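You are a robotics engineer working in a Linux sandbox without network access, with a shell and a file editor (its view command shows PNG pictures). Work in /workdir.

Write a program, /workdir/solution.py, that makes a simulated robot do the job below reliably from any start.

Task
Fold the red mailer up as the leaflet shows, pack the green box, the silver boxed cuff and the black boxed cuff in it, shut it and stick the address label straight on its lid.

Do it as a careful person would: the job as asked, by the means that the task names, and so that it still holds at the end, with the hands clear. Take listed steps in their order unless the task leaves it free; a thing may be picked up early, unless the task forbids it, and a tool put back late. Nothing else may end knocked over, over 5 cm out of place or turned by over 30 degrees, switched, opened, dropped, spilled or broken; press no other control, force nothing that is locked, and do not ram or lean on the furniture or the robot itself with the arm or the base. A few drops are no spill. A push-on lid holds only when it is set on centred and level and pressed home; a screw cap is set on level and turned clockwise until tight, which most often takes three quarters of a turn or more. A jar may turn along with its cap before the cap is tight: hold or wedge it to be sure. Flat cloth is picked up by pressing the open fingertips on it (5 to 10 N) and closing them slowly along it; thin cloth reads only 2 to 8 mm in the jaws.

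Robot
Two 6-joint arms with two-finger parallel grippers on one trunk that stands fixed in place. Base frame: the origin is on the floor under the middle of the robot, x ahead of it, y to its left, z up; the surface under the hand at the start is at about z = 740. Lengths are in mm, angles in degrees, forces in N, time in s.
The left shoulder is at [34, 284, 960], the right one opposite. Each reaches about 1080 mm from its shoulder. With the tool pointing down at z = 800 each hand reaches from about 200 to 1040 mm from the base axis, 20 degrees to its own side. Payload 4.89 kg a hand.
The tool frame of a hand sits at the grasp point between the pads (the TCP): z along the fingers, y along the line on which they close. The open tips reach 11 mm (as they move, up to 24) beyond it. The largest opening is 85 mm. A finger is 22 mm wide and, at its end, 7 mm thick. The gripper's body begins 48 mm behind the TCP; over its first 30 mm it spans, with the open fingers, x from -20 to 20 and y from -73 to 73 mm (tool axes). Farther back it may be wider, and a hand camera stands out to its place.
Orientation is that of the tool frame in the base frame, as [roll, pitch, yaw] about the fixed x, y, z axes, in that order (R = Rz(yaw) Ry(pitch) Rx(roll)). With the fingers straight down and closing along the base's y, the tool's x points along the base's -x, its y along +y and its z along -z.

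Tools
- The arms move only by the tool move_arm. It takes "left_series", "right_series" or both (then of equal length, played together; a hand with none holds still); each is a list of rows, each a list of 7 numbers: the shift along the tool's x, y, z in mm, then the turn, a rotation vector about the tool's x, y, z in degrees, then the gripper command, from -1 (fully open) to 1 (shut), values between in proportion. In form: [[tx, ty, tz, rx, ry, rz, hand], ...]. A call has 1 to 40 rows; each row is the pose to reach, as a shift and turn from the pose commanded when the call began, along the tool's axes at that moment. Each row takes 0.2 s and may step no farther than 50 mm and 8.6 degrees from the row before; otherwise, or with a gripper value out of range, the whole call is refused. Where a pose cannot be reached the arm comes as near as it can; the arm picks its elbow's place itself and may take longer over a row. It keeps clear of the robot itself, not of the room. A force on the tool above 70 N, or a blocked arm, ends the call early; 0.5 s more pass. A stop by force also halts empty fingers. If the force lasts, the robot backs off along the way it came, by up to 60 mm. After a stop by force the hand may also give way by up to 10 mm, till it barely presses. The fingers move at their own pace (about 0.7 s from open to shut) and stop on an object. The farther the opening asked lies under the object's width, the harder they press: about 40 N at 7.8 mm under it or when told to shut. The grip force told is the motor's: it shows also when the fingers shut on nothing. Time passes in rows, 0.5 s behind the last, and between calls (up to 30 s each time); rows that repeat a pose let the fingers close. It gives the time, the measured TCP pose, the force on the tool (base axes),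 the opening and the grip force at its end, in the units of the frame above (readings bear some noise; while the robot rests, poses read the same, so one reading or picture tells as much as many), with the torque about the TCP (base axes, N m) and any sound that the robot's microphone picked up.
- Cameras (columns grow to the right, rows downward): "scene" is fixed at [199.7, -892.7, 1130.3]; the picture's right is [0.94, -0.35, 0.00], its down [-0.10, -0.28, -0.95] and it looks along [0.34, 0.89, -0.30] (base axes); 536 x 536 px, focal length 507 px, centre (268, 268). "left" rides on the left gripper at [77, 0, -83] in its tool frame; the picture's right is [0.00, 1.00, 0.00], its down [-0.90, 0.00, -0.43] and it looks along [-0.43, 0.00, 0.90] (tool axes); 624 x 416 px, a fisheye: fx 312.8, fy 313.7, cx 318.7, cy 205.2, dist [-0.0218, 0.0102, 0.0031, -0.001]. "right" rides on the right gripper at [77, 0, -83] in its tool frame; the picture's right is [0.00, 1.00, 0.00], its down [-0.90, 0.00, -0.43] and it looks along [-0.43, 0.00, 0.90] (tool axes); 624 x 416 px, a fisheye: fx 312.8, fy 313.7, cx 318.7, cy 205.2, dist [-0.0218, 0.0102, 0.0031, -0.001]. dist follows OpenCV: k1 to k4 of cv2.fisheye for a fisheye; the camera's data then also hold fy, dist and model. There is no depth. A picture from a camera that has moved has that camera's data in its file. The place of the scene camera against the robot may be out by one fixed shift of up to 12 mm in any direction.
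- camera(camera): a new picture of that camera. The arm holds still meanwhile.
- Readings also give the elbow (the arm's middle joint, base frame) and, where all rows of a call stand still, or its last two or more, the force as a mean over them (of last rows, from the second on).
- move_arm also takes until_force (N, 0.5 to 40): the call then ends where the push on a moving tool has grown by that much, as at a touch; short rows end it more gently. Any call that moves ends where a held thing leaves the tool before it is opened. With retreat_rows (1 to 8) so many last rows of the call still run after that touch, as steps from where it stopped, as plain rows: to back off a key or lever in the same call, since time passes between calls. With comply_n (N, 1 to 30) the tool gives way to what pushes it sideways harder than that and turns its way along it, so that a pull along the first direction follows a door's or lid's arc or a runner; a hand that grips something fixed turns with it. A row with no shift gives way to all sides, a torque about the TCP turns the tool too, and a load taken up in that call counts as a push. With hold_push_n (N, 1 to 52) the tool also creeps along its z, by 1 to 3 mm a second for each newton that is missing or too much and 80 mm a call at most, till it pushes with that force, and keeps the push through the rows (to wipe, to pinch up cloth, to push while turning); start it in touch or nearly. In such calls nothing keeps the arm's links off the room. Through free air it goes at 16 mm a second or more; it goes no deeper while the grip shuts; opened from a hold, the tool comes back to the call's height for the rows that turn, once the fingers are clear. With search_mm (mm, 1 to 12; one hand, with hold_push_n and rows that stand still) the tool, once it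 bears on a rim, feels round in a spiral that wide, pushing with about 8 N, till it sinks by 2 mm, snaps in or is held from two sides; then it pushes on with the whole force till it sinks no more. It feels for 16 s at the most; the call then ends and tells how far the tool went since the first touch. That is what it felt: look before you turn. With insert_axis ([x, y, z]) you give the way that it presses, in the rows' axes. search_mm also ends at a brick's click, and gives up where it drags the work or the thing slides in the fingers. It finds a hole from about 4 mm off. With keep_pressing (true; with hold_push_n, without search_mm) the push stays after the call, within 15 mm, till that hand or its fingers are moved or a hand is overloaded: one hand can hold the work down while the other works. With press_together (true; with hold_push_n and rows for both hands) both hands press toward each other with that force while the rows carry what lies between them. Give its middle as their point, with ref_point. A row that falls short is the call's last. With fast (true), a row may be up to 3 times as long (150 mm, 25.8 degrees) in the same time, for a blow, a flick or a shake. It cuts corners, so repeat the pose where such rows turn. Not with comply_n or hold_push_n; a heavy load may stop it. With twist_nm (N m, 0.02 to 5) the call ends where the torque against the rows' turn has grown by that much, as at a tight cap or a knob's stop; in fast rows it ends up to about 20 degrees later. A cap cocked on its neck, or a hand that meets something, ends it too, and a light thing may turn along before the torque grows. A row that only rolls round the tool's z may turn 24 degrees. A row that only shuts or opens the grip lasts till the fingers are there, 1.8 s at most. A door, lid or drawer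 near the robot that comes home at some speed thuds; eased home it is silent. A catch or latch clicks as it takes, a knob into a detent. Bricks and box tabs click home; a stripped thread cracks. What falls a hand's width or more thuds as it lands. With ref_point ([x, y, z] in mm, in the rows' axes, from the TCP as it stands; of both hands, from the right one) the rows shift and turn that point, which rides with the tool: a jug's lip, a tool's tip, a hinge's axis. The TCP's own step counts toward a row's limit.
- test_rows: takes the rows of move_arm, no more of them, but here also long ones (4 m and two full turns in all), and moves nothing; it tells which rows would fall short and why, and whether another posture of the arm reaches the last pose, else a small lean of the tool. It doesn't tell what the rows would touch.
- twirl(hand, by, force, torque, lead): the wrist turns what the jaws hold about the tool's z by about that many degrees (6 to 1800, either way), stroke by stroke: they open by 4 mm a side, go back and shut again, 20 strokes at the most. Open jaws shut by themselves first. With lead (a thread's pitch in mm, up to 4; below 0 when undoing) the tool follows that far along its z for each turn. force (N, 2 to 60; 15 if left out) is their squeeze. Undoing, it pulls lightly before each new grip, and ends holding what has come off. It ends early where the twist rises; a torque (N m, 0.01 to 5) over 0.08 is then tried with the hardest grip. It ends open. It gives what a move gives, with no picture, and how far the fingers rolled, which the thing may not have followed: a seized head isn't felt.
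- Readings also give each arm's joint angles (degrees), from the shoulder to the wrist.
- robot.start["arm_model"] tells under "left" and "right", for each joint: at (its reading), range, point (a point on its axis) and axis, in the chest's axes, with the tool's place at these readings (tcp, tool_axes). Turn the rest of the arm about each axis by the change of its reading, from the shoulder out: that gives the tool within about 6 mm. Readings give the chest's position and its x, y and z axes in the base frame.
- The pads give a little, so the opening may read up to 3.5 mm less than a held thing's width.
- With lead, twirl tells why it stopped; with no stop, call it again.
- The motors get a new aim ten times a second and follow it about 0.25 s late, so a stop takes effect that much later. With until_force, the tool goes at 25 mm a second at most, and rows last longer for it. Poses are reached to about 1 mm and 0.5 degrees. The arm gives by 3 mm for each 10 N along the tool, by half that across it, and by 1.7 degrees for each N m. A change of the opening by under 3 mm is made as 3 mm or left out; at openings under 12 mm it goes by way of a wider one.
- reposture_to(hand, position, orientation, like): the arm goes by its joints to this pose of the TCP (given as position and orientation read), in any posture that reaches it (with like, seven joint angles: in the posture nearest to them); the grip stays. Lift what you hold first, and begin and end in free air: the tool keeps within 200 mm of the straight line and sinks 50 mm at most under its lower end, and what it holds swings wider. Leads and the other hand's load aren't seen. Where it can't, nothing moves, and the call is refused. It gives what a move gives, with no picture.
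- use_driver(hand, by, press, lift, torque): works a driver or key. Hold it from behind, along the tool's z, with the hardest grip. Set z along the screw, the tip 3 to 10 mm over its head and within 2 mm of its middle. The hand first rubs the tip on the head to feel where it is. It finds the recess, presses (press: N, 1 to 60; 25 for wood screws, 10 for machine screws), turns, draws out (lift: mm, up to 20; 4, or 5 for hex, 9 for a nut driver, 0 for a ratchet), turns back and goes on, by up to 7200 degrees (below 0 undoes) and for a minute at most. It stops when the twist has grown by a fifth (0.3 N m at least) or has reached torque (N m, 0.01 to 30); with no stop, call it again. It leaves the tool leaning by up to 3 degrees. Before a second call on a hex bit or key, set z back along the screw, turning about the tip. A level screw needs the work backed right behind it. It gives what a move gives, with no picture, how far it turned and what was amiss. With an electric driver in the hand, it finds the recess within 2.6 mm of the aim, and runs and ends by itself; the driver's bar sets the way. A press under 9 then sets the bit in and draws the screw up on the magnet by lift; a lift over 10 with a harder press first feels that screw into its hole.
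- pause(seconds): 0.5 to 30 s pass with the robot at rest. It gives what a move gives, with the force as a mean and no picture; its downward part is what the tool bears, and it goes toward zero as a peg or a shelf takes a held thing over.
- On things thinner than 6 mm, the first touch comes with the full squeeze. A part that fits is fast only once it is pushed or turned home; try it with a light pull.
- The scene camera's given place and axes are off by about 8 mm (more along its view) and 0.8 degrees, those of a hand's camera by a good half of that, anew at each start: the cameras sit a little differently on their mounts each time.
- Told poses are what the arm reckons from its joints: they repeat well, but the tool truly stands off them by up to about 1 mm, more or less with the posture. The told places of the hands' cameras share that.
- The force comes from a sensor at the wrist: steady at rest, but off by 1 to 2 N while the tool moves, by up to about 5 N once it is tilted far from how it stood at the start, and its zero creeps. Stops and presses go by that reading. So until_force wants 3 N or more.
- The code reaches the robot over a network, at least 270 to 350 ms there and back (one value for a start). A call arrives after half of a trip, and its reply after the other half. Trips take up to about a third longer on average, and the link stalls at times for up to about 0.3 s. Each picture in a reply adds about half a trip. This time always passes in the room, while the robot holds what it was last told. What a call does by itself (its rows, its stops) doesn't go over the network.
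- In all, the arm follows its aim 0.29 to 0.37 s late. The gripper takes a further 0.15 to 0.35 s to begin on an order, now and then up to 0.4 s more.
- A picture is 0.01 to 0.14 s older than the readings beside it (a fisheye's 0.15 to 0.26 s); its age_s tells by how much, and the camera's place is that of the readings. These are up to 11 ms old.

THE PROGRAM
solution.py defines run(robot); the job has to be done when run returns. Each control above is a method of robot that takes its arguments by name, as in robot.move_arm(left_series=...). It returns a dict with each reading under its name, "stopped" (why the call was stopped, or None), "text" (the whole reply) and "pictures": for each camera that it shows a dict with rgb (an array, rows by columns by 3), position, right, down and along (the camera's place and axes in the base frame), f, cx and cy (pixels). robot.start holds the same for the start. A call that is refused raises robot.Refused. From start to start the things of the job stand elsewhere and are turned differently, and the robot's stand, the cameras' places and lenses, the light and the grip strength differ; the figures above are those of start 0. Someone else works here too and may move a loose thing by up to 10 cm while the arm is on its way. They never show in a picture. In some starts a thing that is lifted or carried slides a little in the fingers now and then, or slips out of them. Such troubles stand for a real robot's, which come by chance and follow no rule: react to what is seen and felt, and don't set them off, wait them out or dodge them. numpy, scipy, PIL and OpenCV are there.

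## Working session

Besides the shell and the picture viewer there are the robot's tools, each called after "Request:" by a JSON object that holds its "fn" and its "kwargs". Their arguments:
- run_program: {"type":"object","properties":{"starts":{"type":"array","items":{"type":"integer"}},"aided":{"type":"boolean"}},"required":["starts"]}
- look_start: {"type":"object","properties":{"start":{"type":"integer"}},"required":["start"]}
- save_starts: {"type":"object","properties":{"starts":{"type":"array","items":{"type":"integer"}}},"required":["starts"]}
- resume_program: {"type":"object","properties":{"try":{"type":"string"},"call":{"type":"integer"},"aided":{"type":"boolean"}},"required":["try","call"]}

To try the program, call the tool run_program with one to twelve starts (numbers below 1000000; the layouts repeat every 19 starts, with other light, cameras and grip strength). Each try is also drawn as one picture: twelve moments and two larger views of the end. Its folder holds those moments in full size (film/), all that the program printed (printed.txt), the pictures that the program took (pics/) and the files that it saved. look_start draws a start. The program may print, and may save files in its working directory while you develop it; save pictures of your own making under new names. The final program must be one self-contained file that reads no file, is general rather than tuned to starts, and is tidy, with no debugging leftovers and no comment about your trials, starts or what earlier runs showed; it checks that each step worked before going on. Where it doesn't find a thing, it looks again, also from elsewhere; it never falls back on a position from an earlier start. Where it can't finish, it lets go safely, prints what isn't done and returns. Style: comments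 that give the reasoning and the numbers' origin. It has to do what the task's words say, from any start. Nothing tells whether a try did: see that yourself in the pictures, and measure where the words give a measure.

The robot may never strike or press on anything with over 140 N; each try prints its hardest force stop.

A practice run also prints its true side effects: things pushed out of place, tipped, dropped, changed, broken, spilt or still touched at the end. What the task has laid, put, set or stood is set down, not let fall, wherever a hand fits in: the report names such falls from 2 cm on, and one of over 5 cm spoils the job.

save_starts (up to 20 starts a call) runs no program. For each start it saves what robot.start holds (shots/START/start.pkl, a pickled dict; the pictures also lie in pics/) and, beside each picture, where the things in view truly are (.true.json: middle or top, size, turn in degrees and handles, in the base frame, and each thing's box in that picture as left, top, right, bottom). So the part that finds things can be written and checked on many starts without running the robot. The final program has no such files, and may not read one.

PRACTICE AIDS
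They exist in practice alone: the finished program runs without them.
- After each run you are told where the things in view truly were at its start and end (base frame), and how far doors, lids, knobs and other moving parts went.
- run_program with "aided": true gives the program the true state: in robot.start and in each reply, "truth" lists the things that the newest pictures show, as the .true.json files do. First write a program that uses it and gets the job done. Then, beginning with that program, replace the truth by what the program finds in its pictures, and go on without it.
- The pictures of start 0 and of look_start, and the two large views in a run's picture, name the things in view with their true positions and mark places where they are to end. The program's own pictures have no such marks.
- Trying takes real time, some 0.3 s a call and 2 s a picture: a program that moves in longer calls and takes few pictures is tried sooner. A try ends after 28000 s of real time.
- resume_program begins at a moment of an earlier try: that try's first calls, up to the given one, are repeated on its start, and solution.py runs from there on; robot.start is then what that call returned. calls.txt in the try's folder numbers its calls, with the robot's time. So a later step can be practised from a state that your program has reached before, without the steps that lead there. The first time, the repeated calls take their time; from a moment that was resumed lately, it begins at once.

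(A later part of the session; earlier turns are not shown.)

Request:
{"fn": "resume_program", "kwargs": {"try": "109_start108", "call": 165, "aided": true}}

```text
start 108: the program ran to its end; ended at 276 s after 3 calls; force stops 1, the hardest at 70 N; side effects: po mailer is still touched; po mailer front is still touched; picture: runs/115_start108/film.png
truly, at the start (base frame, mm): red mailer middle [466.0, 92.0, 741.0], turned -99.0 degrees; green box middle [406.0, 416.0, 751.0], turned -115.0 degrees; red mailer inside top [469.0, 92.0, 743.0], turned -99.0 degrees; boxed cuff middle [611.0, -147.0, 774.0], turned -9.0 degrees; boxed cuff middle [808.0, -237.0, 774.0], turned -97.0 degrees; address label middle [641.0, 377.0, 815.0], turned -109.0 degrees; label feeder middle [672.0, 366.0, 777.0], turned -109.0 degrees; red mailer right lid wing middle [652.0, -72.0, 741.0], turned to 0.0 degrees (shut 90.0, open 0.0); red mailer right back ear middle [546.0, -63.0, 741.0], turned to 0.0 degrees (shut 90.0, open 0.0); red mailer right inner wall middle [427.0, -143.0, 741.0], turned to 0.0 degrees (shut 90.0, open 0.0); red mailer right wall top middle [434.0, -101.0, 741.0], turned to 0.0 degrees (shut 90.0, open 0.0); red mailer left inner wall middle [504.0, 327.0, 741.0], turned to 0.0 degrees (shut 90.0, open 0.0); red mailer left back ear middle [591.0, 214.0, 741.0], turned to 0.0 degrees (shut 90.0, open 0.0); red mailer right outer wall middle [441.0, -59.0, 741.0], turned to -0.0 degrees (shut 90.0, open 0.0); red mailer left lid wing middle [695.0, 188.0, 741.0], turned to 0.0 degrees (shut 90.0, open 0.0); red mailer left wall top middle [497.0, 285.0, 741.0], turned to 0.0 degrees (shut 90.0, open 0.0)
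truly, at the end (base frame, mm): red mailer middle [508.0, -169.0, 741.0], turned -92.0 degrees; green box middle [406.0, 416.0, 751.0], turned -115.0 degrees; red mailer inside top [512.0, -169.0, 743.0], turned -92.0 degrees; boxed cuff middle [540.0, -630.0, 774.0], turned 0.0 degrees; boxed cuff middle [690.0, -630.0, 774.0], turned 179.0 degrees; address label middle [641.0, 377.0, 815.0], turned -109.0 degrees; red mailer back wall middle [580.0, -172.0, 781.0], turned to 81.7 degrees (shut 90.0, open 0.0); red mailer front wall middle [455.0, -167.0, 778.0], turned to 110.4 degrees (shut 90.0, open 0.0); red mailer left front ear middle [460.0, -27.0, 777.0], turned to -0.1 degrees (shut 90.0, open 0.0); red mailer right back ear middle [592.0, -307.0, 777.0], turned to -34.9 degrees (shut 90.0, open 0.0); red mailer right outer wall middle [503.0, -322.0, 742.0], turned to 0.0 degrees (shut 90.0, open 0.0); red mailer right front ear middle [450.0, -308.0, 777.0], turned to 0.0 degrees (shut 90.0, open 0.0); red mailer left outer wall middle [513.0, -16.0, 742.0], turned to 0.0 degrees (shut 90.0, open 0.0); red mailer lid middle [626.0, -173.0, 870.0], turned to -30.6 degrees (shut 90.0, open 0.0); red mailer right wall top middle [501.0, -365.0, 742.0], turned to -0.0 degrees (shut 90.0, open 0.0); red mailer right lid wing middle [622.0, -305.0, 870.0], turned to -1.0 degrees (shut 90.0, open 0.0)
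truly, parts that move: red mailer right lid wing turns from 90 (shut) to 0 (open) degrees: 0 at the start, -1 to 0 on the way, -1 at the end; red mailer right back ear turns from 90 (shut) to 0 (open) degrees: 0 at the start, -34.9 to 0 on the way, -34.9 at the end; red mailer right inner wall turns from 90 (shut) to 0 (open) degrees: 0 at the start, 0 to 0 on the way, 0 at the end; red mailer right wall top turns from 90 (shut) to 0 (open) degrees: 0 at the start, 0 to 0 on the way, -0 at the end; red mailer left inner wall turns from 90 (shut) to 0 (open) degrees: 0 at the start, 0 to 0 on the way, 0 at the end; red mailer left back ear turns from 90 (shut) to 0 (open) degrees: 0 at the start, 0 to 0 on the way, 0 at the end; red mailer right outer wall turns from 90 (shut) to 0 (open) degrees: -0 at the start, -0 to -0 on the way, 0 at the end; red mailer left lid wing turns from 90 (shut) to 0 (open) degrees: 0 at the start, 0 to 0 on the way, 0 at the end
time_s: 274.8
left_position: [443.7, -106.1, 812.3]
left_orientation: [138.3, 7.8, 87.1]
left_force: [-3.9, 1.3, 1.5]
left_ft_torque: [-0.08, -0.24, -0.02]
left_finger_gap: 0.0
left_finger_force: 25.8
left_joint angles: [51.3, 39.8, 0.0, 114.3, 189.0, 115.5, -46.8]
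left_elbow: [225.1, 203.0, 1286.0]
right_position: [533.4, -218.0, 768.0]
right_orientation: [173.8, 7.6, 179.3]
right_force: [-0.7, -1.0, 5.0]
right_ft_torque: [0.09, 0.04, 0.0]
right_finger_gap: 0.0
right_finger_force: 28.1
right_joint angles: [5.4, 25.5, 0.0, 128.2, 161.9, 84.7, 6.1]
right_elbow: [241.9, -396.0, 1344.1]
left joints allow a turn about the tool's z of: [120.0, -220.0]
chest position: [0.0, -0.0, 960.0]
chest axes: [[1.0, 0.0001, 0.0], [-0.0001, 1.0, -0.0001], [0.0, 0.0001, 1.0]]
stops so far: 1, the hardest at 70 N
stopped in row 37 (right hand): the force on the tool passed its limit at 70 N (the readings ar
0 L [-3.9  1.3  1.5] R [-0.7 -1.   5. ] [ 533.4 -218.   768. ] [ 51.  40.   0. 114. 189. 116. -47.] stopped in row 37 (right hand): the forc
 274.8 | ([508.0, -169.0, 741.0], -2.0, 0) fw=110 | F [-3.9  1.3  1.5] [-0.7 -1.   5. ] gap 0.0 0.0
end 274.8 calls 3
```

```bash
cd /workdir; ls; wc -l src/*.py; ls runs | tail -12
```

```text
dev
final_107.py
final_108.py
log.txt
pics
runs
shots
solution.py
src
src_bak_079
src_bak_096
src_bak_103
src_bak_107
src_bak_108
start0
tmp
  107 src/dbg.py
   98 src/p1.py
  341 src/p2.py
   83 src/p2b.py
  151 src/p3.py
  180 src/p4.py
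  409 src/p5.py
  192 src/p6.py
  297 src/p7.py
 1858 total
108_start109
108_start110
108_start111
109_start102
109_start103
109_start107
109_start108
109_start110
109_start111
113_start103
114_start108
115_start108
```

```bash
cd /workdir; cat src/p5.py
```

```text
# ----------------------------------------------------------------------------------------- folding

# Where the mailer is folded: both arms reach all round it, clear of the leaflet and the feeder.
FOLDING_PLACE = vec(500, -170)
# Where it is shut: the left arm can lay the label there while the right one stands over the lid.
LABELLING_PLACE = vec(520, -70)


class Folder(Eyes):
    """A crease springs back to about 0.6 of the farthest fold, less 8 degrees. So each panel that
    has to stay upright is folded to about 165 degrees before it is let go."""

    def hover(self):
        """Bring both hands to where their cameras see the mailer from either side."""
        for hand in HAND.values():
            self.rise(hand, 200)
        # Across first and then down, since a hand may be above the raised lid.
        self.play({hand: [self.tip((-20, side * 175, z), DOWN) for z in (max(200, self.tip_point(hand)[2]), 200)]
                   for side, hand in HAND.items()})

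    def inspect(self, *creases):
        self.hover()
        try:
            self.look(*creases)
        except Trouble:
            self.play({hand: [self.tip((-60, side * 230, OVER_LID), DOWN, 85)] for side, hand in HAND.items()})
            self.look(*dict.fromkeys(('front', 'back', 'lid') + creases))
            self.hover()

    def make_sure(self, limits, step, *arguments):
        """Repeat a step, which skips what is done already, until its creases stand within limits."""
        for _ in range(3):
            try:
                step(*arguments)
                finished = True
            except (Trouble, self.robot.Refused) as trouble:
                print(f'{step.__name__}: {trouble}')
                finished = False
                self.withdraw()
            self.inspect(*limits)
            wrong = {crease: round(self.angles[crease]) for crease, (low, high) in limits.items()
                     if not low <= self.angles[crease] <= high}
            if finished and not wrong:
                return
            if wrong:
                print(f'{step.__name__}: creases out of place: {wrong}')
        raise Trouble(f'{step.__name__} does not succeed')

    def hold(self, hand, x, y, R, force, height=120):
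        """Pin the mailer to the table with shut fingers, which go on pressing until they are moved."""
        self.move(hand, self.tip((x, y, height), R))
        if height > WALL:
            self.check_unmoved()
        corner = 11 * abs(R[2, 0]) + 7 * abs(R[2, 1])
        self.move(hand, self.tip((x, y, 14 + corner), R))
        if not self.move(hand, self.tip((x, y, -6), R), until_force=5):
            raise Trouble('no table is felt under the mailer')
        self.press(hand, force, keep_pressing=True)
        self.check_unmoved()

    def hold_floor(self, side):
        """Pin the floor with the far hand, to work on this side."""
        R = lean(0, -8 * side, 90 * side)
        self.recentre(FOLDING_PLACE)
        self.play({HAND[side]: [self.tip((-20, side * 230, 150), DOWN)],
                   HAND[-side]: [self.tip((-5, -side * 75, 130), R)]})
        self.hold(HAND[-side], 0, -side * 55, R, 30)

    def slope(self):
        """The lid's slope from upright; it is 90 degrees when the lid is shut."""
        return self.angles['back'] + self.angles['lid'] - 90

    def on_lid(self, slope, along, y=0, inside=0):
        (c, s), (cw, sw) = cos_sin(slope), cos_sin(self.angles['back'])
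        return vec(HALF_DEPTH + WALL * cw - along * s - inside * c, y, 1.5 + WALL * sw + along * c - inside * s)

    def on_tuck(self, hand, slope, fold, gap=0, out=0):
        """Jaws on the tuck flap, 32 mm from its crease. The left hand leans out to turn with the flap."""
        flap = rot(Y, -slope - fold)
        R = flap @ lean(0, 35 if hand == 'left' else -12, 90)
        point = self.on_lid(slope, LID, 5 if hand == 'left' else 0) + 32 * flap[:, 2] - out * R[:, 2]
        return *self.tip(point, R)[:2], gap

    def take_tuck(self, hand, back=0):
        """Pinch the tuck flap from above and bring it upright, with the lid leaning back so far."""
        slope, fold = self.slope(), self.angles['tuck']
        self.rise(hand, OVER_LID)
        self.move(hand, self.on_tuck(hand, slope, fold, 85, 80))
        self.check_unmoved()
        self.move(hand, self.on_tuck(hand, slope, fold, 85))
        self.move(hand, jaws(20))
        self.pinch(hand)
        self.angles.update(back=90, lid=-1 - back, tuck=1 + back)
        self.move(hand, self.on_tuck(hand, -back, back), step=10)

    def hold_lid(self, side, back=0):
        """Pin the mailer by pressing down on its upright lid, which also holds the back wall upright."""
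        self.take_tuck(HAND[side], back)
        self.press(HAND[side], 20, keep_pressing=True)
        self.check_unmoved()

    def release_lid(self, side):
        hand = HAND[side]
        self.move(hand, (self.pose(hand)[0] + Z, None, None))
        self.move(hand, jaws(60), STAY)
        position, R = self.pose(hand)
        self.move(hand, (position - 90 * R[:, 2], R, None), self.tip((20, side * 230, OVER_LID), DOWN))
        self.angles['lid'] = -13

    def slide(self, hand, x, y):
        """Move the hand so that the mailer, if it follows, comes to lie here, square to the robot."""
        position, R, _ = self.aim[hand]
        back = self.axes.T
        self.move(hand, (vec(x, y, TABLE) + back @ (position - self.origin), back @ R, None), step=20, turn=3)
        self.place = vec(x, y, 0)

    def recentre(self, goal):
        """Drag the mailer by its raised front wall if it is not where the arms need it."""
        def at(height, gap=40):
            return self.tip((-HALF_DEPTH, -35, height), lean(yaw=90), gap)

        for _ in range(3):
            if np.linalg.norm(self.place[:2] - goal) < 10 and abs(self.place[2]) < 2.5:
                return
            self.move('right', at(180), at(95))
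            self.check_unmoved()
            if not self.move('right', at(54), until_force=4):
                self.move('right', at(54, 16), step=3)
                self.pinch('right')
                self.slide('right', *goal)
                self.move('right', at(54), STAY)
            self.inspect()
        raise Trouble('the mailer does not come to its place')

    def lift_edge(self, hand, crease, edge, inward, radius, arc=45):
        """Get a finger under a flat panel: push its pad against the cut edge and swing up in an arc.

        Returns the function that puts that fingertip at (distance in from the edge, height, tilt).
        """
        upright = frame(-Z, inward)
        if upright[0, 0] > 0:
            upright = frame(-Z, -inward)
        outer = -np.sign(inward @ upright[:, 1]) / 2

        def at(distance, height, tilt=3.5, gap=78):
            R = rot(np.cross(Z, inward), -tilt) @ upright
            return self.tip(edge + inward * distance + Z * height, R, gap, (0, outer * gap))

        def push(since):
            return (since - self.force(hand)) @ self.axes @ inward

        self.move(hand, at(-10, 120))
        # The pad's friction lifts the edge once it bears on it with 4 N or more.
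        for preload in (4, 5.5, 7) if self.angles[crease] < 9 else ():
            self.move(hand, at(-10, 8))
            free = self.force(hand)
            self.move(hand, at(-10, -6), until_force=3)
            level = self.tip_point(hand, (0, outer * 78))[2] + 0.3
            self.move(hand, at(-7, level + 0.8), at(-4, level))
            distance, clear = -4, self.force(hand)
            while push(clear) < preload and distance < 12:
                distance += 1
                self.move(hand, at(distance, level))
            self.move(hand, *[at(distance + radius - (radius - 1.5 * share) * c, level + (radius - 1.5 * share) * s)
                              for share in (1 / 3, 2 / 3, 1) for c, s in [cos_sin(arc * share)]])
            if push(free) > 2:
                break
            self.move(hand, at(-10, 60))
        self.move(hand, at(-8, 0.6 * radius, 12), at(-10, 20, 30), at(-4, 7, 40))
        return at

    def raise_back(self):
        """Fold the back wall by its lid: pinch the right wing and carry the lid over the floor."""
        if self.angles['back'] > 20:
            return
        along = 68

        def wing(wall, lid, fold, gap=0, slant=35, out=0):
            """Jaws on the wing, with the wall and the lid at these slopes and the wing folded so far."""
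            (cw, sw), (cl, sl), (cf, sf) = cos_sin(wall), cos_sin(lid), cos_sin(fold)
            up_lid, normal = vec(cl, 0, sl), vec(-sl, 0, cl)
            outward = normal * sf - Y * cf
            z = -(np.array([outward, up_lid]).T @ cos_sin(slant))
            point = vec(HALF_DEPTH + WALL * cw, -102, 1.5 + WALL * sw) + along * up_lid + 39 * outward - out * z
            return self.origin + self.axes @ point, self.axes @ frame(z, Y * sf + normal * cf), gap

        self.play({'left': [self.tip((200, 120, 200), DOWN)], 'right': [self.tip((200, -150, 200), DOWN, 78)]})
        self.hold('left', 226, 20, lean(0, 10), 20)
        at = self.lift_edge('right', 'right wing', vec(226, -168, 0), Y, 66)
        self.angles['right wing'] = 15
        self.rise('left', 60)
        self.hold('left', -44, 20, lean(-20, 10, -30), 30, 60)
        self.move('right', at(14, 7, 40), at(24, 10, 30),
                  wing(0, 0, 75, 78, 15, -4), wing(0, 0, 78, 50), wing(0, 0, 80, 16))
        self.pinch('right')
        self.angles['right wing'] = 79
        # With the wing in hand, slide the blank square and away from the leaflet.
        self.rise('left', 60)
        self.move('left', self.tip((-20, 120, 200), DOWN))
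        self.look()
        self.slide('right', max(self.place[0] - 15, min(self.place[0], 380)), FOLDING_PLACE[1] - 5)
        self.look()
        self.hold('left', -44, 20, lean(-20, 10, -30), 30)
        self.move('right', jaws(16), STAY, wing(0, 0, 80, 16))
        self.pinch('right')
        # The wing unfolds on the way, which keeps the wrist within its range, and ends a little bent back.
        self.move('right', *[wing(*k) for k in (
            (15, 15, 76), (30, 30, 68), (45, 44, 56), (60, 58, 42), (75, 68, 27), (90, 78, 12),
            (103, 83, 5), (115, 88, 0), (135, 96, -8), (150, 100, -16), (163, 100, -21))])
        self.press('right', 33, self.axes @ vec(-0.2, 0, -1), 10)
        along += (self.pose('right')[0] - wing(163, 100, -21)[0])[2]
        self.move('right', *[wing(*k) for k in (
            (160, 100, -21), (145, 98, -15), (130, 92, -9), (110, 80, -3), (90, 63, -3))])
        self.move('left', self.tip((-50, 25, 60), lean(-20, 10, -30)), self.tip((-30, 120, 200), DOWN))
        self.move('right', wing(90, 63, -3, 50), STAY, wing(90, 63, -3, 50, out=70))
        self.angles.update({'back': 82, 'lid': -29, 'right wing': -3, 'left back ear': -36, 'right back ear': -36})

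    def push_back(self):
        """Push the mailer out by its back wall, so that the front wall can be reached from outside."""
        def at(x, height):
            return self.tip((x, 0, height), lean(-20), 80, (-11, 0))

        self.move('left', at(40, 120))
        self.check_unmoved()
        self.move('left', at(50, 14), at(HALF_DEPTH, 14))
        self.slide('left', max(FOLDING_PLACE[0], self.place[0] + 5), self.place[1])
        self.move('left', at(45, 16), at(20, 120))

    def raise_front(self):
        """Raise the front wall by its left ear, then push it over from outside."""
        def ear(wall, fold, gap=0, slant=40, out=0):
            (cw, sw), (cf, sf) = cos_sin(wall), cos_sin(fold)
            up_wall, normal = vec(-cw, 0, sw), vec(sw, 0, cw)
            outward = Y * cf + normal * sf
            z = -(np.array([outward, up_wall]).T @ cos_sin(slant))
            point = vec(-HALF_DEPTH, 110, 1.5) + 52 * up_wall + 39 * outward - out * z
            return self.origin + self.axes @ point, self.axes @ frame(z, Y * sf - normal * cf), gap

        def push(wall, radius=62):
            c, s = cos_sin(wall)
            R = lean(-np.interp(wall, (120, 170), (42, 25)), np.interp(wall, (90, 150), (0, 15)), -90)
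            return self.tip((-HALF_DEPTH - radius * c - 1.5 * s, 60, 1.5 + radius * s - 1.5 * c), R, 0, (0, 7))

        if self.angles['front'] > 85:
            return
        if self.angles['front'] < 28:
            self.play({'left': [self.tip((-100, 140, 150), DOWN, 78)],
                       'right': [self.tip((-20, -230, 190), DOWN), self.tip((-105, -30, 130), lean(0, -10))]})
            self.hold('right', -105, -20, lean(0, -10), 20)
            at = self.lift_edge('left', 'left front ear', vec(-100, 170, 0), -Y, 60)
            self.angles['left front ear'] = 15
            self.rise('right', 60)
            self.hold('right', 36, -45, lean(-8, -6), 35, 60)
            self.move('left', at(14, 7, 40), at(24, 10, 30), ear(0, 75, 78, 15, -2), ear(0, 78, 50), ear(0, 80, 16))
            self.pinch('left')
            self.move('left', *[ear(*k) for k in (
                (15, 78), (30, 72), (45, 62), (60, 50), (75, 35), (88, 20), (98, 6), (98, 6),
                (88, -8), (80, -22), (80, -22), (68, -5))])
            self.move('left', ear(68, -5, 50), STAY, ear(68, -5, 50, out=70))
        else:
            self.hold('right', 36, -45, lean(-8, -6), 35)
        self.move('left', self.tip((-150, 200, 130), lean(-20, 20)), self.tip((-180, 120, 100), lean(-35, 10, -70)),
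                  push(25, 120), push(25, 70), *map(push, (38, 50, 60, 65, 70)))
        # A loaded fingertip has to slide slowly, or it catches. The last part presses the ears flat.
        self.move('left', *map(push, np.arange(71.5, 161, 1.5)))
        self.press('left', 35, self.axes @ vec(0.1, 0, -1), 8)
        self.move('left', *[push(wall, 64) for wall in (155, 140, 125, 110, 95, 80)], push(70, 110))
        self.angles.update({'front': 92, 'left front ear': -41, 'right front ear': -41})

    def fold_ear(self, side, end):
        """Sweep an ear inward with the shut fingers. end is +1 at the back and -1 at the front."""
        hand = HAND[side]

        def at(fold, height=24, radius=47):
            c, s = cos_sin(fold)
            along, normal = vec(-end * s, side * c, 0), vec(end * c, side * s, 0)
            # The hand leans away from the walls, and at the back also from the lid's wing.
            if end > 0:
                R = lean(np.interp(fold, (-20, 40, 130, 170), (12, 0, -10, -11)),
                         side * np.interp(fold, (0, 45, 90, 130, 170), (53, 46, 36, 24, 10)))
            else:
                R = rot(Z, -side * np.clip(fold, -45, 0)) @ lean(
                    np.interp(fold, (0, 50, 130, 170), (-14, 0, 10, 11)),
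                    side * np.interp(fold, (-20, 50, 90, 130, 170), (0, 34, 36, 24, 10)))
            point = vec(end * HALF_DEPTH, side * 110, height) + radius * along + clearance(R, normal) * normal
            return self.tip(point, R)

        if end > 0:
            behind = (70, 260, 130), (132, 215, 60), (132, 146, 24), (110, 150, 24), (90, 155, 24)
            self.move(hand, *[self.tip((x, side * y, z), lean(8, side * 53)) for x, y, z in behind], step=30)
        else:
            self.move(hand, at(-20, 110, 100), at(-64, 100, 52), at(-62, 24, 52))
        self.move(hand, *map(at, range(0 if end > 0 else -50, 171, 10)), step=30)
        self.move(hand, at(150), at(130), at(105), at(80), at(70, 24, 55), at(70, 110, 90))

    def fold_ears(self, side):
        ears = {end: f'{HAND[side]} {name} ear' for end, name in ((1, 'back'), (-1, 'front'))}
        self.hold_floor(side)
        for end, ear in ears.items():
            if self.angles[ear] < 75:
                self.fold_ear(side, end)
                self.angles[ear] = 87

    def straighten_walls(self):
        """Folding the ears has pushed both walls outward; bring them upright again."""
        def front(x, height):
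            return self.tip((x, -75, height), lean(-12, -10), 0, (-11, 0))

        def top(wall, lid, behind=11, up=-18):
            """Fingertips behind the tuck flap's edge, which is 201 mm up the lid."""
            (cw, sw), (cl, sl) = cos_sin(wall), cos_sin(wall + lid)
            edge = vec(HALF_DEPTH + WALL * cw + 201.5 * cl, -65, 1.5 + WALL * sw + 201.5 * sl)
            return self.tip(edge + (behind, 0, up), DOWN)

        self.hold_floor(-1)
        self.move('right', front(-100, 120), front(-100, 45), front(-72, 45), front(-63, 45), STAY,
                  front(-72, 45), front(-100, 45), front(-100, 120))
        now = self.angles['back'], self.angles['lid']
        self.move('right', self.tip((-60, -200, 200), DOWN), self.tip((40, -200, 300), DOWN),
                  top(*now, 30, 80), top(*now, 30))
        self.move('right', *[top(*k) for k in np.linspace(now, (92, -18), 6)], top(92, -4), STAY, step=20)
        self.move('right', top(92, -18, 14), top(92, -18, 14, 50), self.tip((40, -200, OVER_LID), DOWN))
        self.angles.update(front=91, back=87, lid=-17)

    def fold_side(self, side):
        """Stand a side wall up, roll its inner part over the ears and latch it in the floor."""
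        hand = HAND[side]

        def upper(slope, radius):
            """The back of the inner finger against the wall, this far out from the floor's crease."""
            c, s = cos_sin(slope)
            return self.tip((0, side * (113 + radius * c), radius * s), lean(0, side * 45), 66, (0, -side * 36.5))

        def astride(y, height, tilt, gap):
            """The outer finger's pad against the wall, while the inner one rolls the rest over."""
            return self.tip((0, side * y, height), lean(0, side * tilt), gap, (0, side * gap / 2))

        rest = self.angles[f'{hand} outer']
        if rest < 80:
            self.clicks = 0
        self.recentre(FOLDING_PLACE)
        self.move(hand, self.tip((-20, side * 230, 150), DOWN))
        # Leaning back, the lid cannot buckle at its hinge, and its wing is clear of the rising wall.
        self.hold_lid(-side, 4)
        if rest < 20:
            at = self.lift_edge(hand, f'{hand} inner', vec(0, side * 277, 0), -side * Y, 80, 40)

            def under(slope, radius, tilt=35, gap=78):
                c, s = cos_sin(slope)
                return at(164 - radius * c, radius * s, tilt, gap)

            # After a first fold past upright the wall rests at 45 degrees, with room under it.
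            self.move(hand, at(14, 7, 40), at(26, 18, 40), under(20, 135, 40), under(35, 130, 40), under(50, 125),
                      under(65, 122), under(80, 120), under(95, 118), under(106, 113, gap=45))
            self.move(hand, under(95, 118, gap=45), under(85, 122), under(65, 130), under(50, 150), under(45, 190, 40))
        if self.angles[f'{hand} inner'] < 45:
            self.move(hand, upper(40, 165), upper(45, 125), upper(60, 118), upper(75, 116))
            self.move(hand, upper(90, 115), upper(105, 113))
        else:
            # A wall that was rolled but not latched has sprung out as a hook: pass the inner finger over it.
            arc = [astride(117 + 55 * c, 55 * s, 55, 85) for slope in np.linspace(rest - 12, 90, 5)
                   for c, s in [cos_sin(slope)]]
            self.move(hand, astride(225, 75, 55, 85), *arc, step=15)
        self.angles.update({f'{hand} outer': 50, f'{hand} rim': 35, f'{hand} inner': 65})
        self.move(hand, astride(117, 60, 42, 64))
        self.move(hand, *[astride(116, height, tilt, gap) for height, tilt, gap in (
            (62, 25, 58), (58, 12, 52), (52, 4, 46), (46, 0, 38), (46, 0, 38))])
        self.latch(side)
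        self.angles.update({f'{hand} outer': 90, f'{hand} rim': 92, f'{hand} inner': 88,
                            f'{hand} front ear': 90, f'{hand} back ear': 90})

    def latch(self, side):
        """Close the jaws on the double wall with the palm on its rim, then press the tabs home.

        The tabs rub on the floor before they reach their slots, and jam if the finger bears them
        down. So the hand rises while it swings the inner wall out, and goes down only afterward.
        """
        hand = HAND[side]
        self.move(hand, *[self.tip((0, side * 116.5, height), DOWN, gap, (0, side * gap / 2)) for height, gap in (
            (26, 38), (28, 30), (30, 24), (32, 19), (34, 15), (34, 15))], step=5)
        if self.gap(hand) > 24:
            raise Trouble('the inner wall does not go in')
        for x in (0, 15, -15):
            self.move(hand, self.tip((x, side * 109.5, 28), DOWN, 15), self.tip((x, side * 109.5, 6), DOWN, 15), step=5)
            self.move(hand, jaws(0))
            # The pinch brings the tabs over their slots but takes most of the push, so ease it under load.
            self.move(hand, *[STAY] * 6, *[jaws(14)] * 8, hold_push_n=45)
            self.move(hand, self.tip((x, side * 109.5, 28), DOWN, 14))
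            if self.clicks:
                break
        self.move(hand, jaws(24))
        self.rise(hand, 130)
        self.release_lid(-side)
        if not self.clicks:
            raise Trouble('the tabs do not click')

    def fold_tray(self):
        self.inspect()
        self.make_sure({'back': (70, 100), 'lid': (-45, 5), 'right wing': (-15, 40)}, self.raise_back)
        self.make_sure({}, self.push_back)
        self.make_sure({'front': (85, 100)}, self.raise_front)
        for side, hand in HAND.items():
            self.make_sure({'front': (65, 100), 'back': (55, 100), 'lid': (-45, 5), f'{hand} back ear': (75, 105),
                            f'{hand} front ear': (75, 105)}, self.fold_ears, side)
        self.make_sure({'front': (86, 97), 'back': (79, 97), 'lid': (-35, 5)}, self.straighten_walls)
        for side in (-1, 1):
            self.make_sure({f'{HAND[side]} outer': (84, 96), 'back': (70, 100), 'lid': (-35, 10)}, self.fold_side, side)
```

```bash
cd /workdir; cat src/p3.py
```

```text
# -------------------------------------------------------------------------------------------- arms

# A waypoint is (TCP position, orientation, opening); None leaves that part as it is.
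STAY = (None, None, None)


def jaws(gap):
    return None, None, gap


class Arms:
    """Turns waypoints in the base frame into the robot's rows, and keeps track of what was asked."""

    def __init__(self, robot):
        self.robot, self.reply = robot, robot.start
        self.aim = {hand: (*self.felt_aim(hand), min(self.gap(hand), 85)) for hand in HAND.values()}
        self.carrying = None
        self.clicks = 0

    def pose(self, hand):
        turn = Rotation.from_euler('xyz', self.reply[f'{hand}_orientation'], degrees=True)
        return vec(*self.reply[f'{hand}_position']), turn.as_matrix()

    def force(self, hand):
        return vec(*self.reply[f'{hand}_force'])

    def gap(self, hand):
        return self.reply[f'{hand}_finger_gap']

    def pressing(self, hand):
        return f'{hand}_still pressing with' in self.reply

    def arm_points(self, hand):
        """Points along the arm from the elbow to the flange, reckoned from the joint readings."""
        model, joints = self.robot.start['arm_model'][hand], []
        R, offset = np.transpose(self.reply['chest axes']), vec(*self.reply['chest position'])
        for now, at, point, axis in zip(self.reply[f'{hand}_joint angles'], model['at'], model['point'], model['axis']):
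            joints.append(R @ point + offset)
            turn = rot(axis, now - at) if any(axis) else np.eye(3)
            R, offset = R @ turn, offset + R @ (point - turn @ point)
        # The last two axes cross 100 mm behind the flange.
        chain = [*joints[3:6], joints[6] - 100 * self.pose(hand)[1][:, 2], joints[6]]
        return np.vstack([np.linspace(a, b, 2 + int(np.linalg.norm(b - a) / 50)) for a, b in zip(chain, chain[1:])])

    def felt_aim(self, hand):
        """The commanded pose as reckoned from the readings: the arm gives like a spring."""
        (position, R), force = self.pose(hand), self.force(hand)
        if np.linalg.norm(force) > 4:
            position = position - R @ (vec(0.15, 0.15, 0.35) * (R.T @ force))
        return position, R

    def rows(self, hand, waypoints):
        origin, axes, _ = self.aim[hand]
        return [[*((position - origin) @ axes).tolist(),
                 *Rotation.from_matrix(axes.T @ R).as_rotvec(degrees=True).tolist(),
                 float(np.clip(1 - 2 * gap / 85, -1, 1))] for position, R, gap in waypoints]

    def subdivide(self, ways, step, turn):
        """Cut the hands' ways, leg by leg in time with each other, into steps that fit one row."""
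        now, steps = {hand: self.aim[hand] for hand in ways}, {hand: [] for hand in ways}
        for leg in range(max(map(len, ways.values()))):
            goal = {hand: [old if new is None else new for old, new in zip(now[hand], way[min(leg, len(way) - 1)])]
                    for hand, way in ways.items()}
            count = 1
            for hand in ways:
                arc = [blend(now[hand][1], goal[hand][1], k / 8) for k in range(9)]
                count = max(count, np.linalg.norm(goal[hand][0] - now[hand][0]) / step,
                            sum(map(angle_between, arc, arc[1:])) / turn)
            count = int(np.ceil(count - 1e-6))
            for hand in ways:
                (p0, R0, g0), (p1, R1, g1) = now[hand], goal[hand]
                steps[hand] += [(p0 + (p1 - p0) * f, blend(R0, R1, f), g0 + (g1 - g0) * f)
                                for f in np.arange(1, count + 1) / count]
            now = goal
        return steps

    def play(self, ways, step=40, turn=8, **options):
        """Move one hand or both along their waypoints. True if the touch asked for ended it."""
        steps = self.subdivide(ways, step, turn)
        while any(steps.values()):
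            self.reply = self.robot.move_arm(
                **{f'{hand}_series': self.rows(hand, way[:40]) for hand, way in steps.items()}, **options)
            stop = self.reply['stopped'] or ''
            self.clicks += 'click' in self.reply['text']
            goals = {hand: way[:40][-1] for hand, way in steps.items()}
            for hand, (position, R, gap) in goals.items():
                felt = self.felt_aim(hand)
                # Where the arm falls short with nothing in its way, the robot counts from where it got to.
                astray = np.linalg.norm(self.force(hand)) < 4 and (
                    np.linalg.norm(felt[0] - position) > 2 or angle_between(felt[1], R) > 2.5)
                self.aim[hand] = (*felt, gap) if stop or astray or 'hold_push_n' in options else goals[hand]
            for hand in filter(self.pressing, HAND.values()):
                self.aim[hand] = (*self.felt_aim(hand), self.aim[hand][2])
            if 'left the tool' in stop:
                if self.carrying:
                    raise Slip(f'the {self.carrying[1]} slipped out')
                # Card that springs off a finger is reported in the same way, and does no harm.
                done = int(re.search(r'row (\d+)', stop)[1]) - 1
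                return self.play({hand: way[done:] for hand, way in steps.items()}, step, turn, **options)
            if 'as much as was asked' in stop:
                return True
            if stop:
                raise Trouble(stop)
            for hand, (position, R, _) in goals.items():
                felt = self.felt_aim(hand)
                short = np.linalg.norm(felt[0] - position) > 14 or angle_between(felt[1], R) > 10
                if short and 'hold_push_n' not in options:
                    self.aim[hand] = (*felt, self.aim[hand][2])
                    raise Trouble(f'the {hand} hand cannot reach its goal')
            steps = {hand: way[40:] for hand, way in steps.items()}
        return False

    def move(self, hand, *waypoints, **options):
        return self.play({hand: waypoints}, **options)

    def rise(self, hand, height):
        position = self.aim[hand][0]
        if position[2] < TABLE + height - 1:
            self.move(hand, (vec(*position[:2], TABLE + height), None, None))

    def press(self, hand, force, direction=-Z, rows=6, **options):
        """Creep along a direction of the base frame until the push has this force."""
        axis = self.aim[hand][1].T @ unit(direction)
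        self.move(hand, *[STAY] * rows, hold_push_n=force, insert_axis=axis.tolist(), **options)

    def reaches(self, hand, *waypoints):
        return 'every row is in reach' in self.robot.test_rows(
            **{f'{hand}_series': self.rows(hand, waypoints)})['text']

    def pinch(self, hand):
        """Shut the jaws on card. One 3 mm layer reads as 1 mm or more, and no card as less."""
        self.move(hand, jaws(0), STAY)
        if not 1 < self.gap(hand) < 6:
            raise Trouble(f'the {hand} hand missed the card')

    def withdraw(self):
        """Put down and let go whatever is held, and draw both hands up out of the work."""
        if self.carrying:
            hand, self.carrying = self.carrying[0], None
            self.move(hand, (vec(*self.aim[hand][0][:2], TABLE), None, None), until_force=4)
        # A hand that pins the mailer goes last.
        for hand in sorted(HAND.values(), key=self.pressing):
            position, R = self.pose(hand)
            if self.gap(hand) > 0.15:
                self.move(hand, (position, R, min(85, self.gap(hand) + 20)), STAY)
            # Where the arm cannot draw back along its fingers, it can still rise.
            with suppress(Trouble):
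                self.move(hand, (position - 60 * R[:, 2], R, None), step=15)
            self.rise(hand, OVER_LID)
```

```bash
cd /workdir; cat src/p4.py; cat src/p1.py
```

```text
# -------------------------------------------------------------------------------------------- eyes

class Thing:
    """Something to pack: who fetches it, the fingertip heights to grip it at, and its x, y, yaw."""

    def __init__(self, name, hand, size, heights):
        self.name, self.hand, self.size, self.heights = name, hand, size, heights
        self.place = None
        self.shine = 0.0


class Eyes(Arms):
    """Keeps track of the mailer and finds the loose things."""

    def __init__(self, robot):
        super().__init__(robot)
        self.mounts = {camera: np.zeros(6) for camera in CAMERAS}
        self.gains = {}
        self.place = None
        self.angles = dict.fromkeys(MAILER.creases, 0.0)
        self.green = Thing('green box', 'left', GREEN, (4, 10))
        self.cuffs = [Thing('boxed cuff', 'right', CUFF, (40, 52)) for _ in range(2)]

    @property
    def origin(self):
        return vec(*self.place[:2], TABLE)

    @property
    def axes(self):
        return rot(Z, self.place[2])

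    def tip(self, point, R, gap=0, offset=(0, 0)):
        """Waypoint that puts the fingertips' plane, at this offset in it, on a point of the mailer frame."""
        R = self.axes @ R
        return self.origin + self.axes @ vec(*point) - R @ vec(*offset, tip_reach(gap)), R, gap

    def tip_point(self, hand, offset=(0, 0)):
        position, R = self.pose(hand)
        return (position + R @ vec(*offset, tip_reach(min(85, self.gap(hand)))) - self.origin) @ self.axes

    def local(self, place):
        """A place on the table in the mailer frame."""
        return ((vec(*place[:2], TABLE) - self.origin) @ self.axes)[:2]

    def in_tray(self, place):
        return bool((np.abs(self.local(place)) < (HALF_DEPTH, 113)).all())

    def view(self, camera):
        """A new picture, its colour cast taken out by bringing the table to a set tint."""
        arms = np.vstack([self.arm_points(hand) for hand in HAND.values()])
        view = View(camera, self.robot.camera(camera=camera)['pictures'][camera], self.mounts[camera], arms)
        if camera not in self.gains:
            # The middle of the table shows mostly wood, once the red card and dark things are left out.
            table = view.sample(view.project(grid((0, 0, 0), np.arange(330, 780, 8), np.arange(-500, 400, 8), 0)))
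            table = table[(contrast(table, 0, 1) < 0.2) & (table[..., 1] > 70)]
            if len(table) > 500:
                tint = np.median(table, 0)
                self.gains[camera] = (WOOD_TINT * tint[1] / tint).astype(np.float32)
        view.rgb = view.rgb * self.gains.get(camera, 1)
        return view
    def survey(self):
        """Find the flat blank, and use its known outline to find how each camera sits on its mount."""
        flat = np.zeros(len(MAILER.creases))
        for _ in range(3):
            views = [self.view(camera) for camera in CAMERAS]
            card = np.vstack([v.on_level(np.argwhere(red(v.rgb) > 0)[:, ::-1], 3) for v in views])
            if len(card) > 2000:
                # The middle of the blank's area lies some 70 mm toward the lid from the floor's.
                state = search(MAILER, np.r_[np.median(card, 0)[:2] - (70, 0), 0, flat], views, 180, 45)
                self.place = state[:3]
                # Turning the hands a quarter each way tells a camera's shift from the blank's.
                for yaw, left, right, height, tilt in ((0, 190, -190, 250, 0), (-90, 100, -230, 220, 0),
                                                       (90, 230, -100, 220, 0), (0, 150, -150, 200, -25)):
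                    self.play({hand: [self.tip((70, y, height), lean(tilt, 0, yaw), 85)]
                               for hand, y in (('left', left), ('right', right))})
                    views += [self.view('left'), self.view('right')]
                doubt = np.r_[20, 20, 10, flat]
                state = fit(MAILER, state, doubt, views[:5], (20, 14, 10))
                # The doubts of the mounts are the errors that the data sheet allows.
                mounts = [(self.mounts[camera], np.repeat((12, 0.8) if camera == 'scene' else (4, 0.5), 3))
                          for camera in CAMERAS]
                state = fit(MAILER, state, doubt, views, (16, 12, 8, 5, 3, 2, 2), mounts)
                self.place = state[:3]
                if all(self.agreement(state, [v for v in views if v.name == camera]) > 0.65 for camera in CAMERAS):
                    return
                for mount in self.mounts.values():
                    mount[:] = 0
            self.play({hand: [(vec(520, side * 200, TABLE + 320), DOWN, 85)] for side, hand in HAND.items()})
        raise Trouble('the flat mailer is not to be seen')

    @staticmethod
    def agreement(state, views):
        confirmed, sight = support(MAILER, state, views)
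        return confirmed.sum() / (sight.sum() + 30)

    def settle(self, place, views, creases):
        """Fit the mailer near this place, trying the named creases through their whole range."""
        state = np.r_[place, list(self.angles.values())]
        doubt = np.r_[8, 8, 3, np.full(len(self.angles), 1.0)]
        for crease in ('back', 'lid'):
            doubt[3 + MAILER.creases.index(crease)] = 3
        state = fit(MAILER, state, doubt, views)
        for crease in creases:
            k = 3 + MAILER.creases.index(crease)

            def merit(angle):
                confirmed, sight = support(MAILER, np.r_[state[:k], angle, state[k + 1:]], views, 3)
                return 2 * confirmed.sum() - sight.sum() - 0.05 * abs(angle - self.angles[crease])

            low, high, step = (-70, 131, 5) if 'ear' in crease else (-48, 91, 3) if crease == 'lid' else (-6, 118, 3)
            state[k] = max([state[k], *range(low, high, step)], key=merit)
            doubt[k] = 4
        return fit(MAILER, state, doubt, views, (6, 4, 3, 2, 2)) if creases else state

    def look(self, *creases):
        """Update the mailer's place, and measure the named creases."""
        views = [self.view(camera) for camera in CAMERAS]
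        state = self.settle(self.place, views, creases)
        # A true fit has about 0.85 of its outline confirmed; less means it may have been moved.
        for enough, span in ((0.72, 132), (0.5, 264)):
            if self.agreement(state, views) < enough:
                other = self.settle(search(MAILER, state, views, span, 30)[:3], views, creases)
                state = max(state, other, key=lambda s: self.agreement(s, views))
        if self.agreement(state, views) < 0.5:
            raise Trouble('the mailer does not look as it should')
        self.place = state[:3]
        self.angles.update({crease: state[3 + MAILER.creases.index(crease)] for crease in creases})

    def check_unmoved(self):
        before = self.place
        self.look()
        if (np.abs(self.place - before) > (12, 12, 4)).any():
            raise Trouble('the mailer has moved')

    def viewpoints(self, hand, near=None):
        """Yield a picture from where the hand is, then from ever more places over its side of the table.

        A cuff's thin frame shows for certain only from close above, so the places lie 140 mm apart,
        and low as long as no lid is in the way.
        """
        yield self.view(hand)
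        side = 1 if hand == 'left' else -1
        height = OVER_LID if self.angles['back'] > 20 else 200
        spots = [] if near is None else [(*near[:2], 0), (near[0] + 60, near[1], 40)]
        spots += [(x, side * y, yaw) for yaw in (0, -60 * side) for x in (680, 540, 400) for y in (310, 170, 450)]
        for x, y, yaw in spots:
            spot = vec(x, y, TABLE + height), lean(yaw=yaw), 85
            if self.reaches(hand, spot):
                self.rise(hand, height)
                self.move(hand, spot)
                yield self.view(hand)

    def find(self, thing):
        for view in self.viewpoints(thing.hand, thing.place):
            if thing is self.green:
                places = [vec(*f[1:]) for model in (GREEN_BOX, GREEN_TOP)
                          for f in find_patches(model, GREEN, GREEN[2], view) if f[0] > 0.6
                          and self.in_tray(f[1:]) == (model is GREEN_TOP) and greenness(view, f[1:]) > 0.04][:1]
            else:
                below = self.pose(thing.hand)[0]
                others = [cuff.place for cuff in self.cuffs if cuff is not thing and cuff.place is not None]
                places = [vec(*f[1:]) for f in find_frames(view, below[:2], max(120, below[2] - TABLE))
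                          if f[0] > 0.3 and all(np.linalg.norm(f[1:3] - other[:2]) > 40 for other in others)]
            if places:
                near = places[0] if thing.place is None else thing.place
                thing.place = min(places, key=lambda place: np.linalg.norm(place[:2] - near[:2]))
                thing.shine = shine(view, thing.place, thing.size[2])
                return
        raise Trouble(f'the {thing.name} is not to be seen')

    def find_label(self):
        """The label's x, y and yaw on its feeder. Its x axis points away from the overhanging edge."""
        for view in self.viewpoints('left'):
            for share, x, y, yaw in find_patches(sheet(FEEDER[2]), (LABEL, LABEL), FEEDER[2], view):
                dark, yaw = max((feeder_share(view, (x, y, a)), a) for a in yaw % 90 + vec(-180, -90, 0, 90))
                if share > 0.75 and dark > 0.75:
                    return vec(x, y, yaw)
        raise Trouble('the label is not to be seen')


"""Fold a red mailer, pack it, shut it and label it.

Units are mm, degrees and N. The "mailer frame" has its origin on the table under the middle of the
mailer's floor, x toward the lid's hinge and y to the left. A side is +1 (left) or -1 (right).
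"""
import re
from contextlib import suppress

import cv2
import numpy as np
from scipy.spatial.transform import Rotation

TABLE = 740.0                       # height of the table top, from the robot's data sheet
X, Y, Z = np.eye(3)
DOWN = np.diag([-1.0, 1.0, -1.0])   # fingers down, closing along y, camera toward the robot
HAND = {1: 'left', -1: 'right'}
CAMERAS = ('scene', 'left', 'right')

HALF_DEPTH = 66.5                   # middle of the mailer's floor to its front and back creases
WALL = 79                           # floor crease to lid crease
LID = 129.5                         # lid crease to tuck crease
OVER_LID = 325                      # TCP height at which a hand clears the raised lid and the leaflet

# Outer sizes (length, width, height) of the things to handle.
CUFF = (84, 58, 68)
GREEN = (55, 40, 22)
FEEDER = (118, 120, 75)
LABEL = 100                         # edge of the square label


class Trouble(Exception):
    """A step did not do what it should."""


class Slip(Trouble):
    """A carried thing has left the fingers."""


# ---------------------------------------------------------------------------------------- geometry

def vec(*values):
    return np.array(values, float)


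def unit(v):
    return np.asarray(v, float) / np.linalg.norm(v)


def cos_sin(degrees):
    return np.cos(np.radians(degrees)), np.sin(np.radians(degrees))


def rot(axis, degrees):
    return cv2.Rodrigues(unit(axis) * np.radians(degrees))[0]


def frame(z, y):
    """Tool orientation with the fingers along z, closing as nearly along y as that allows."""
    z = unit(z)
    y = unit(y - z * (y @ z))
    return np.column_stack([np.cross(y, z), y, z])


def lean(toward_x=0.0, toward_y=0.0, yaw=0.0):
    """Orientation of a downward tool that is turned by yaw and whose wrist then leans over."""
    tilt = np.hypot(toward_x, toward_y)
    return (rot((-toward_y, toward_x, 0), tilt) if tilt else np.eye(3)) @ rot(Z, yaw) @ DOWN


def lean_of(R):
    """The three arguments of lean() that give R."""
    up = -R[:, 2]
    toward = up[:2] / max(np.hypot(*up[:2]), 1e-9) * np.degrees(np.arccos(np.clip(up[2], -1, 1)))
    turn = (lean(*toward) @ DOWN).T @ R @ DOWN
    return vec(*toward, np.degrees(np.arctan2(turn[1, 0], turn[0, 0])))


def angle_between(A, B):
    return np.degrees(Rotation.from_matrix(A.T @ B).magnitude())


def blend(A, B, share):
    """Orientation part of the way from A to B. Wide turns go through yaw 0, as the wrist must."""
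    if angle_between(A, B) > 60:
        return lean(*((1 - share) * lean_of(A) + share * lean_of(B)))
    return A @ Rotation.from_rotvec(Rotation.from_matrix(A.T @ B).as_rotvec() * share).as_matrix()


def tip_reach(gap):
    """How far the fingertips stand beyond the TCP: 11 mm open, swinging out on 57.5 mm links."""
    return np.sqrt(57.5 ** 2 - (gap / 2 - 5.7) ** 2) - 33


def clearance(R, normal):
    """Half a card plus half the shut fingertips (22 by 14 mm), measured along the card's normal."""
    return 1.5 + np.abs(R.T @ normal) @ (11, 7, 0)
```

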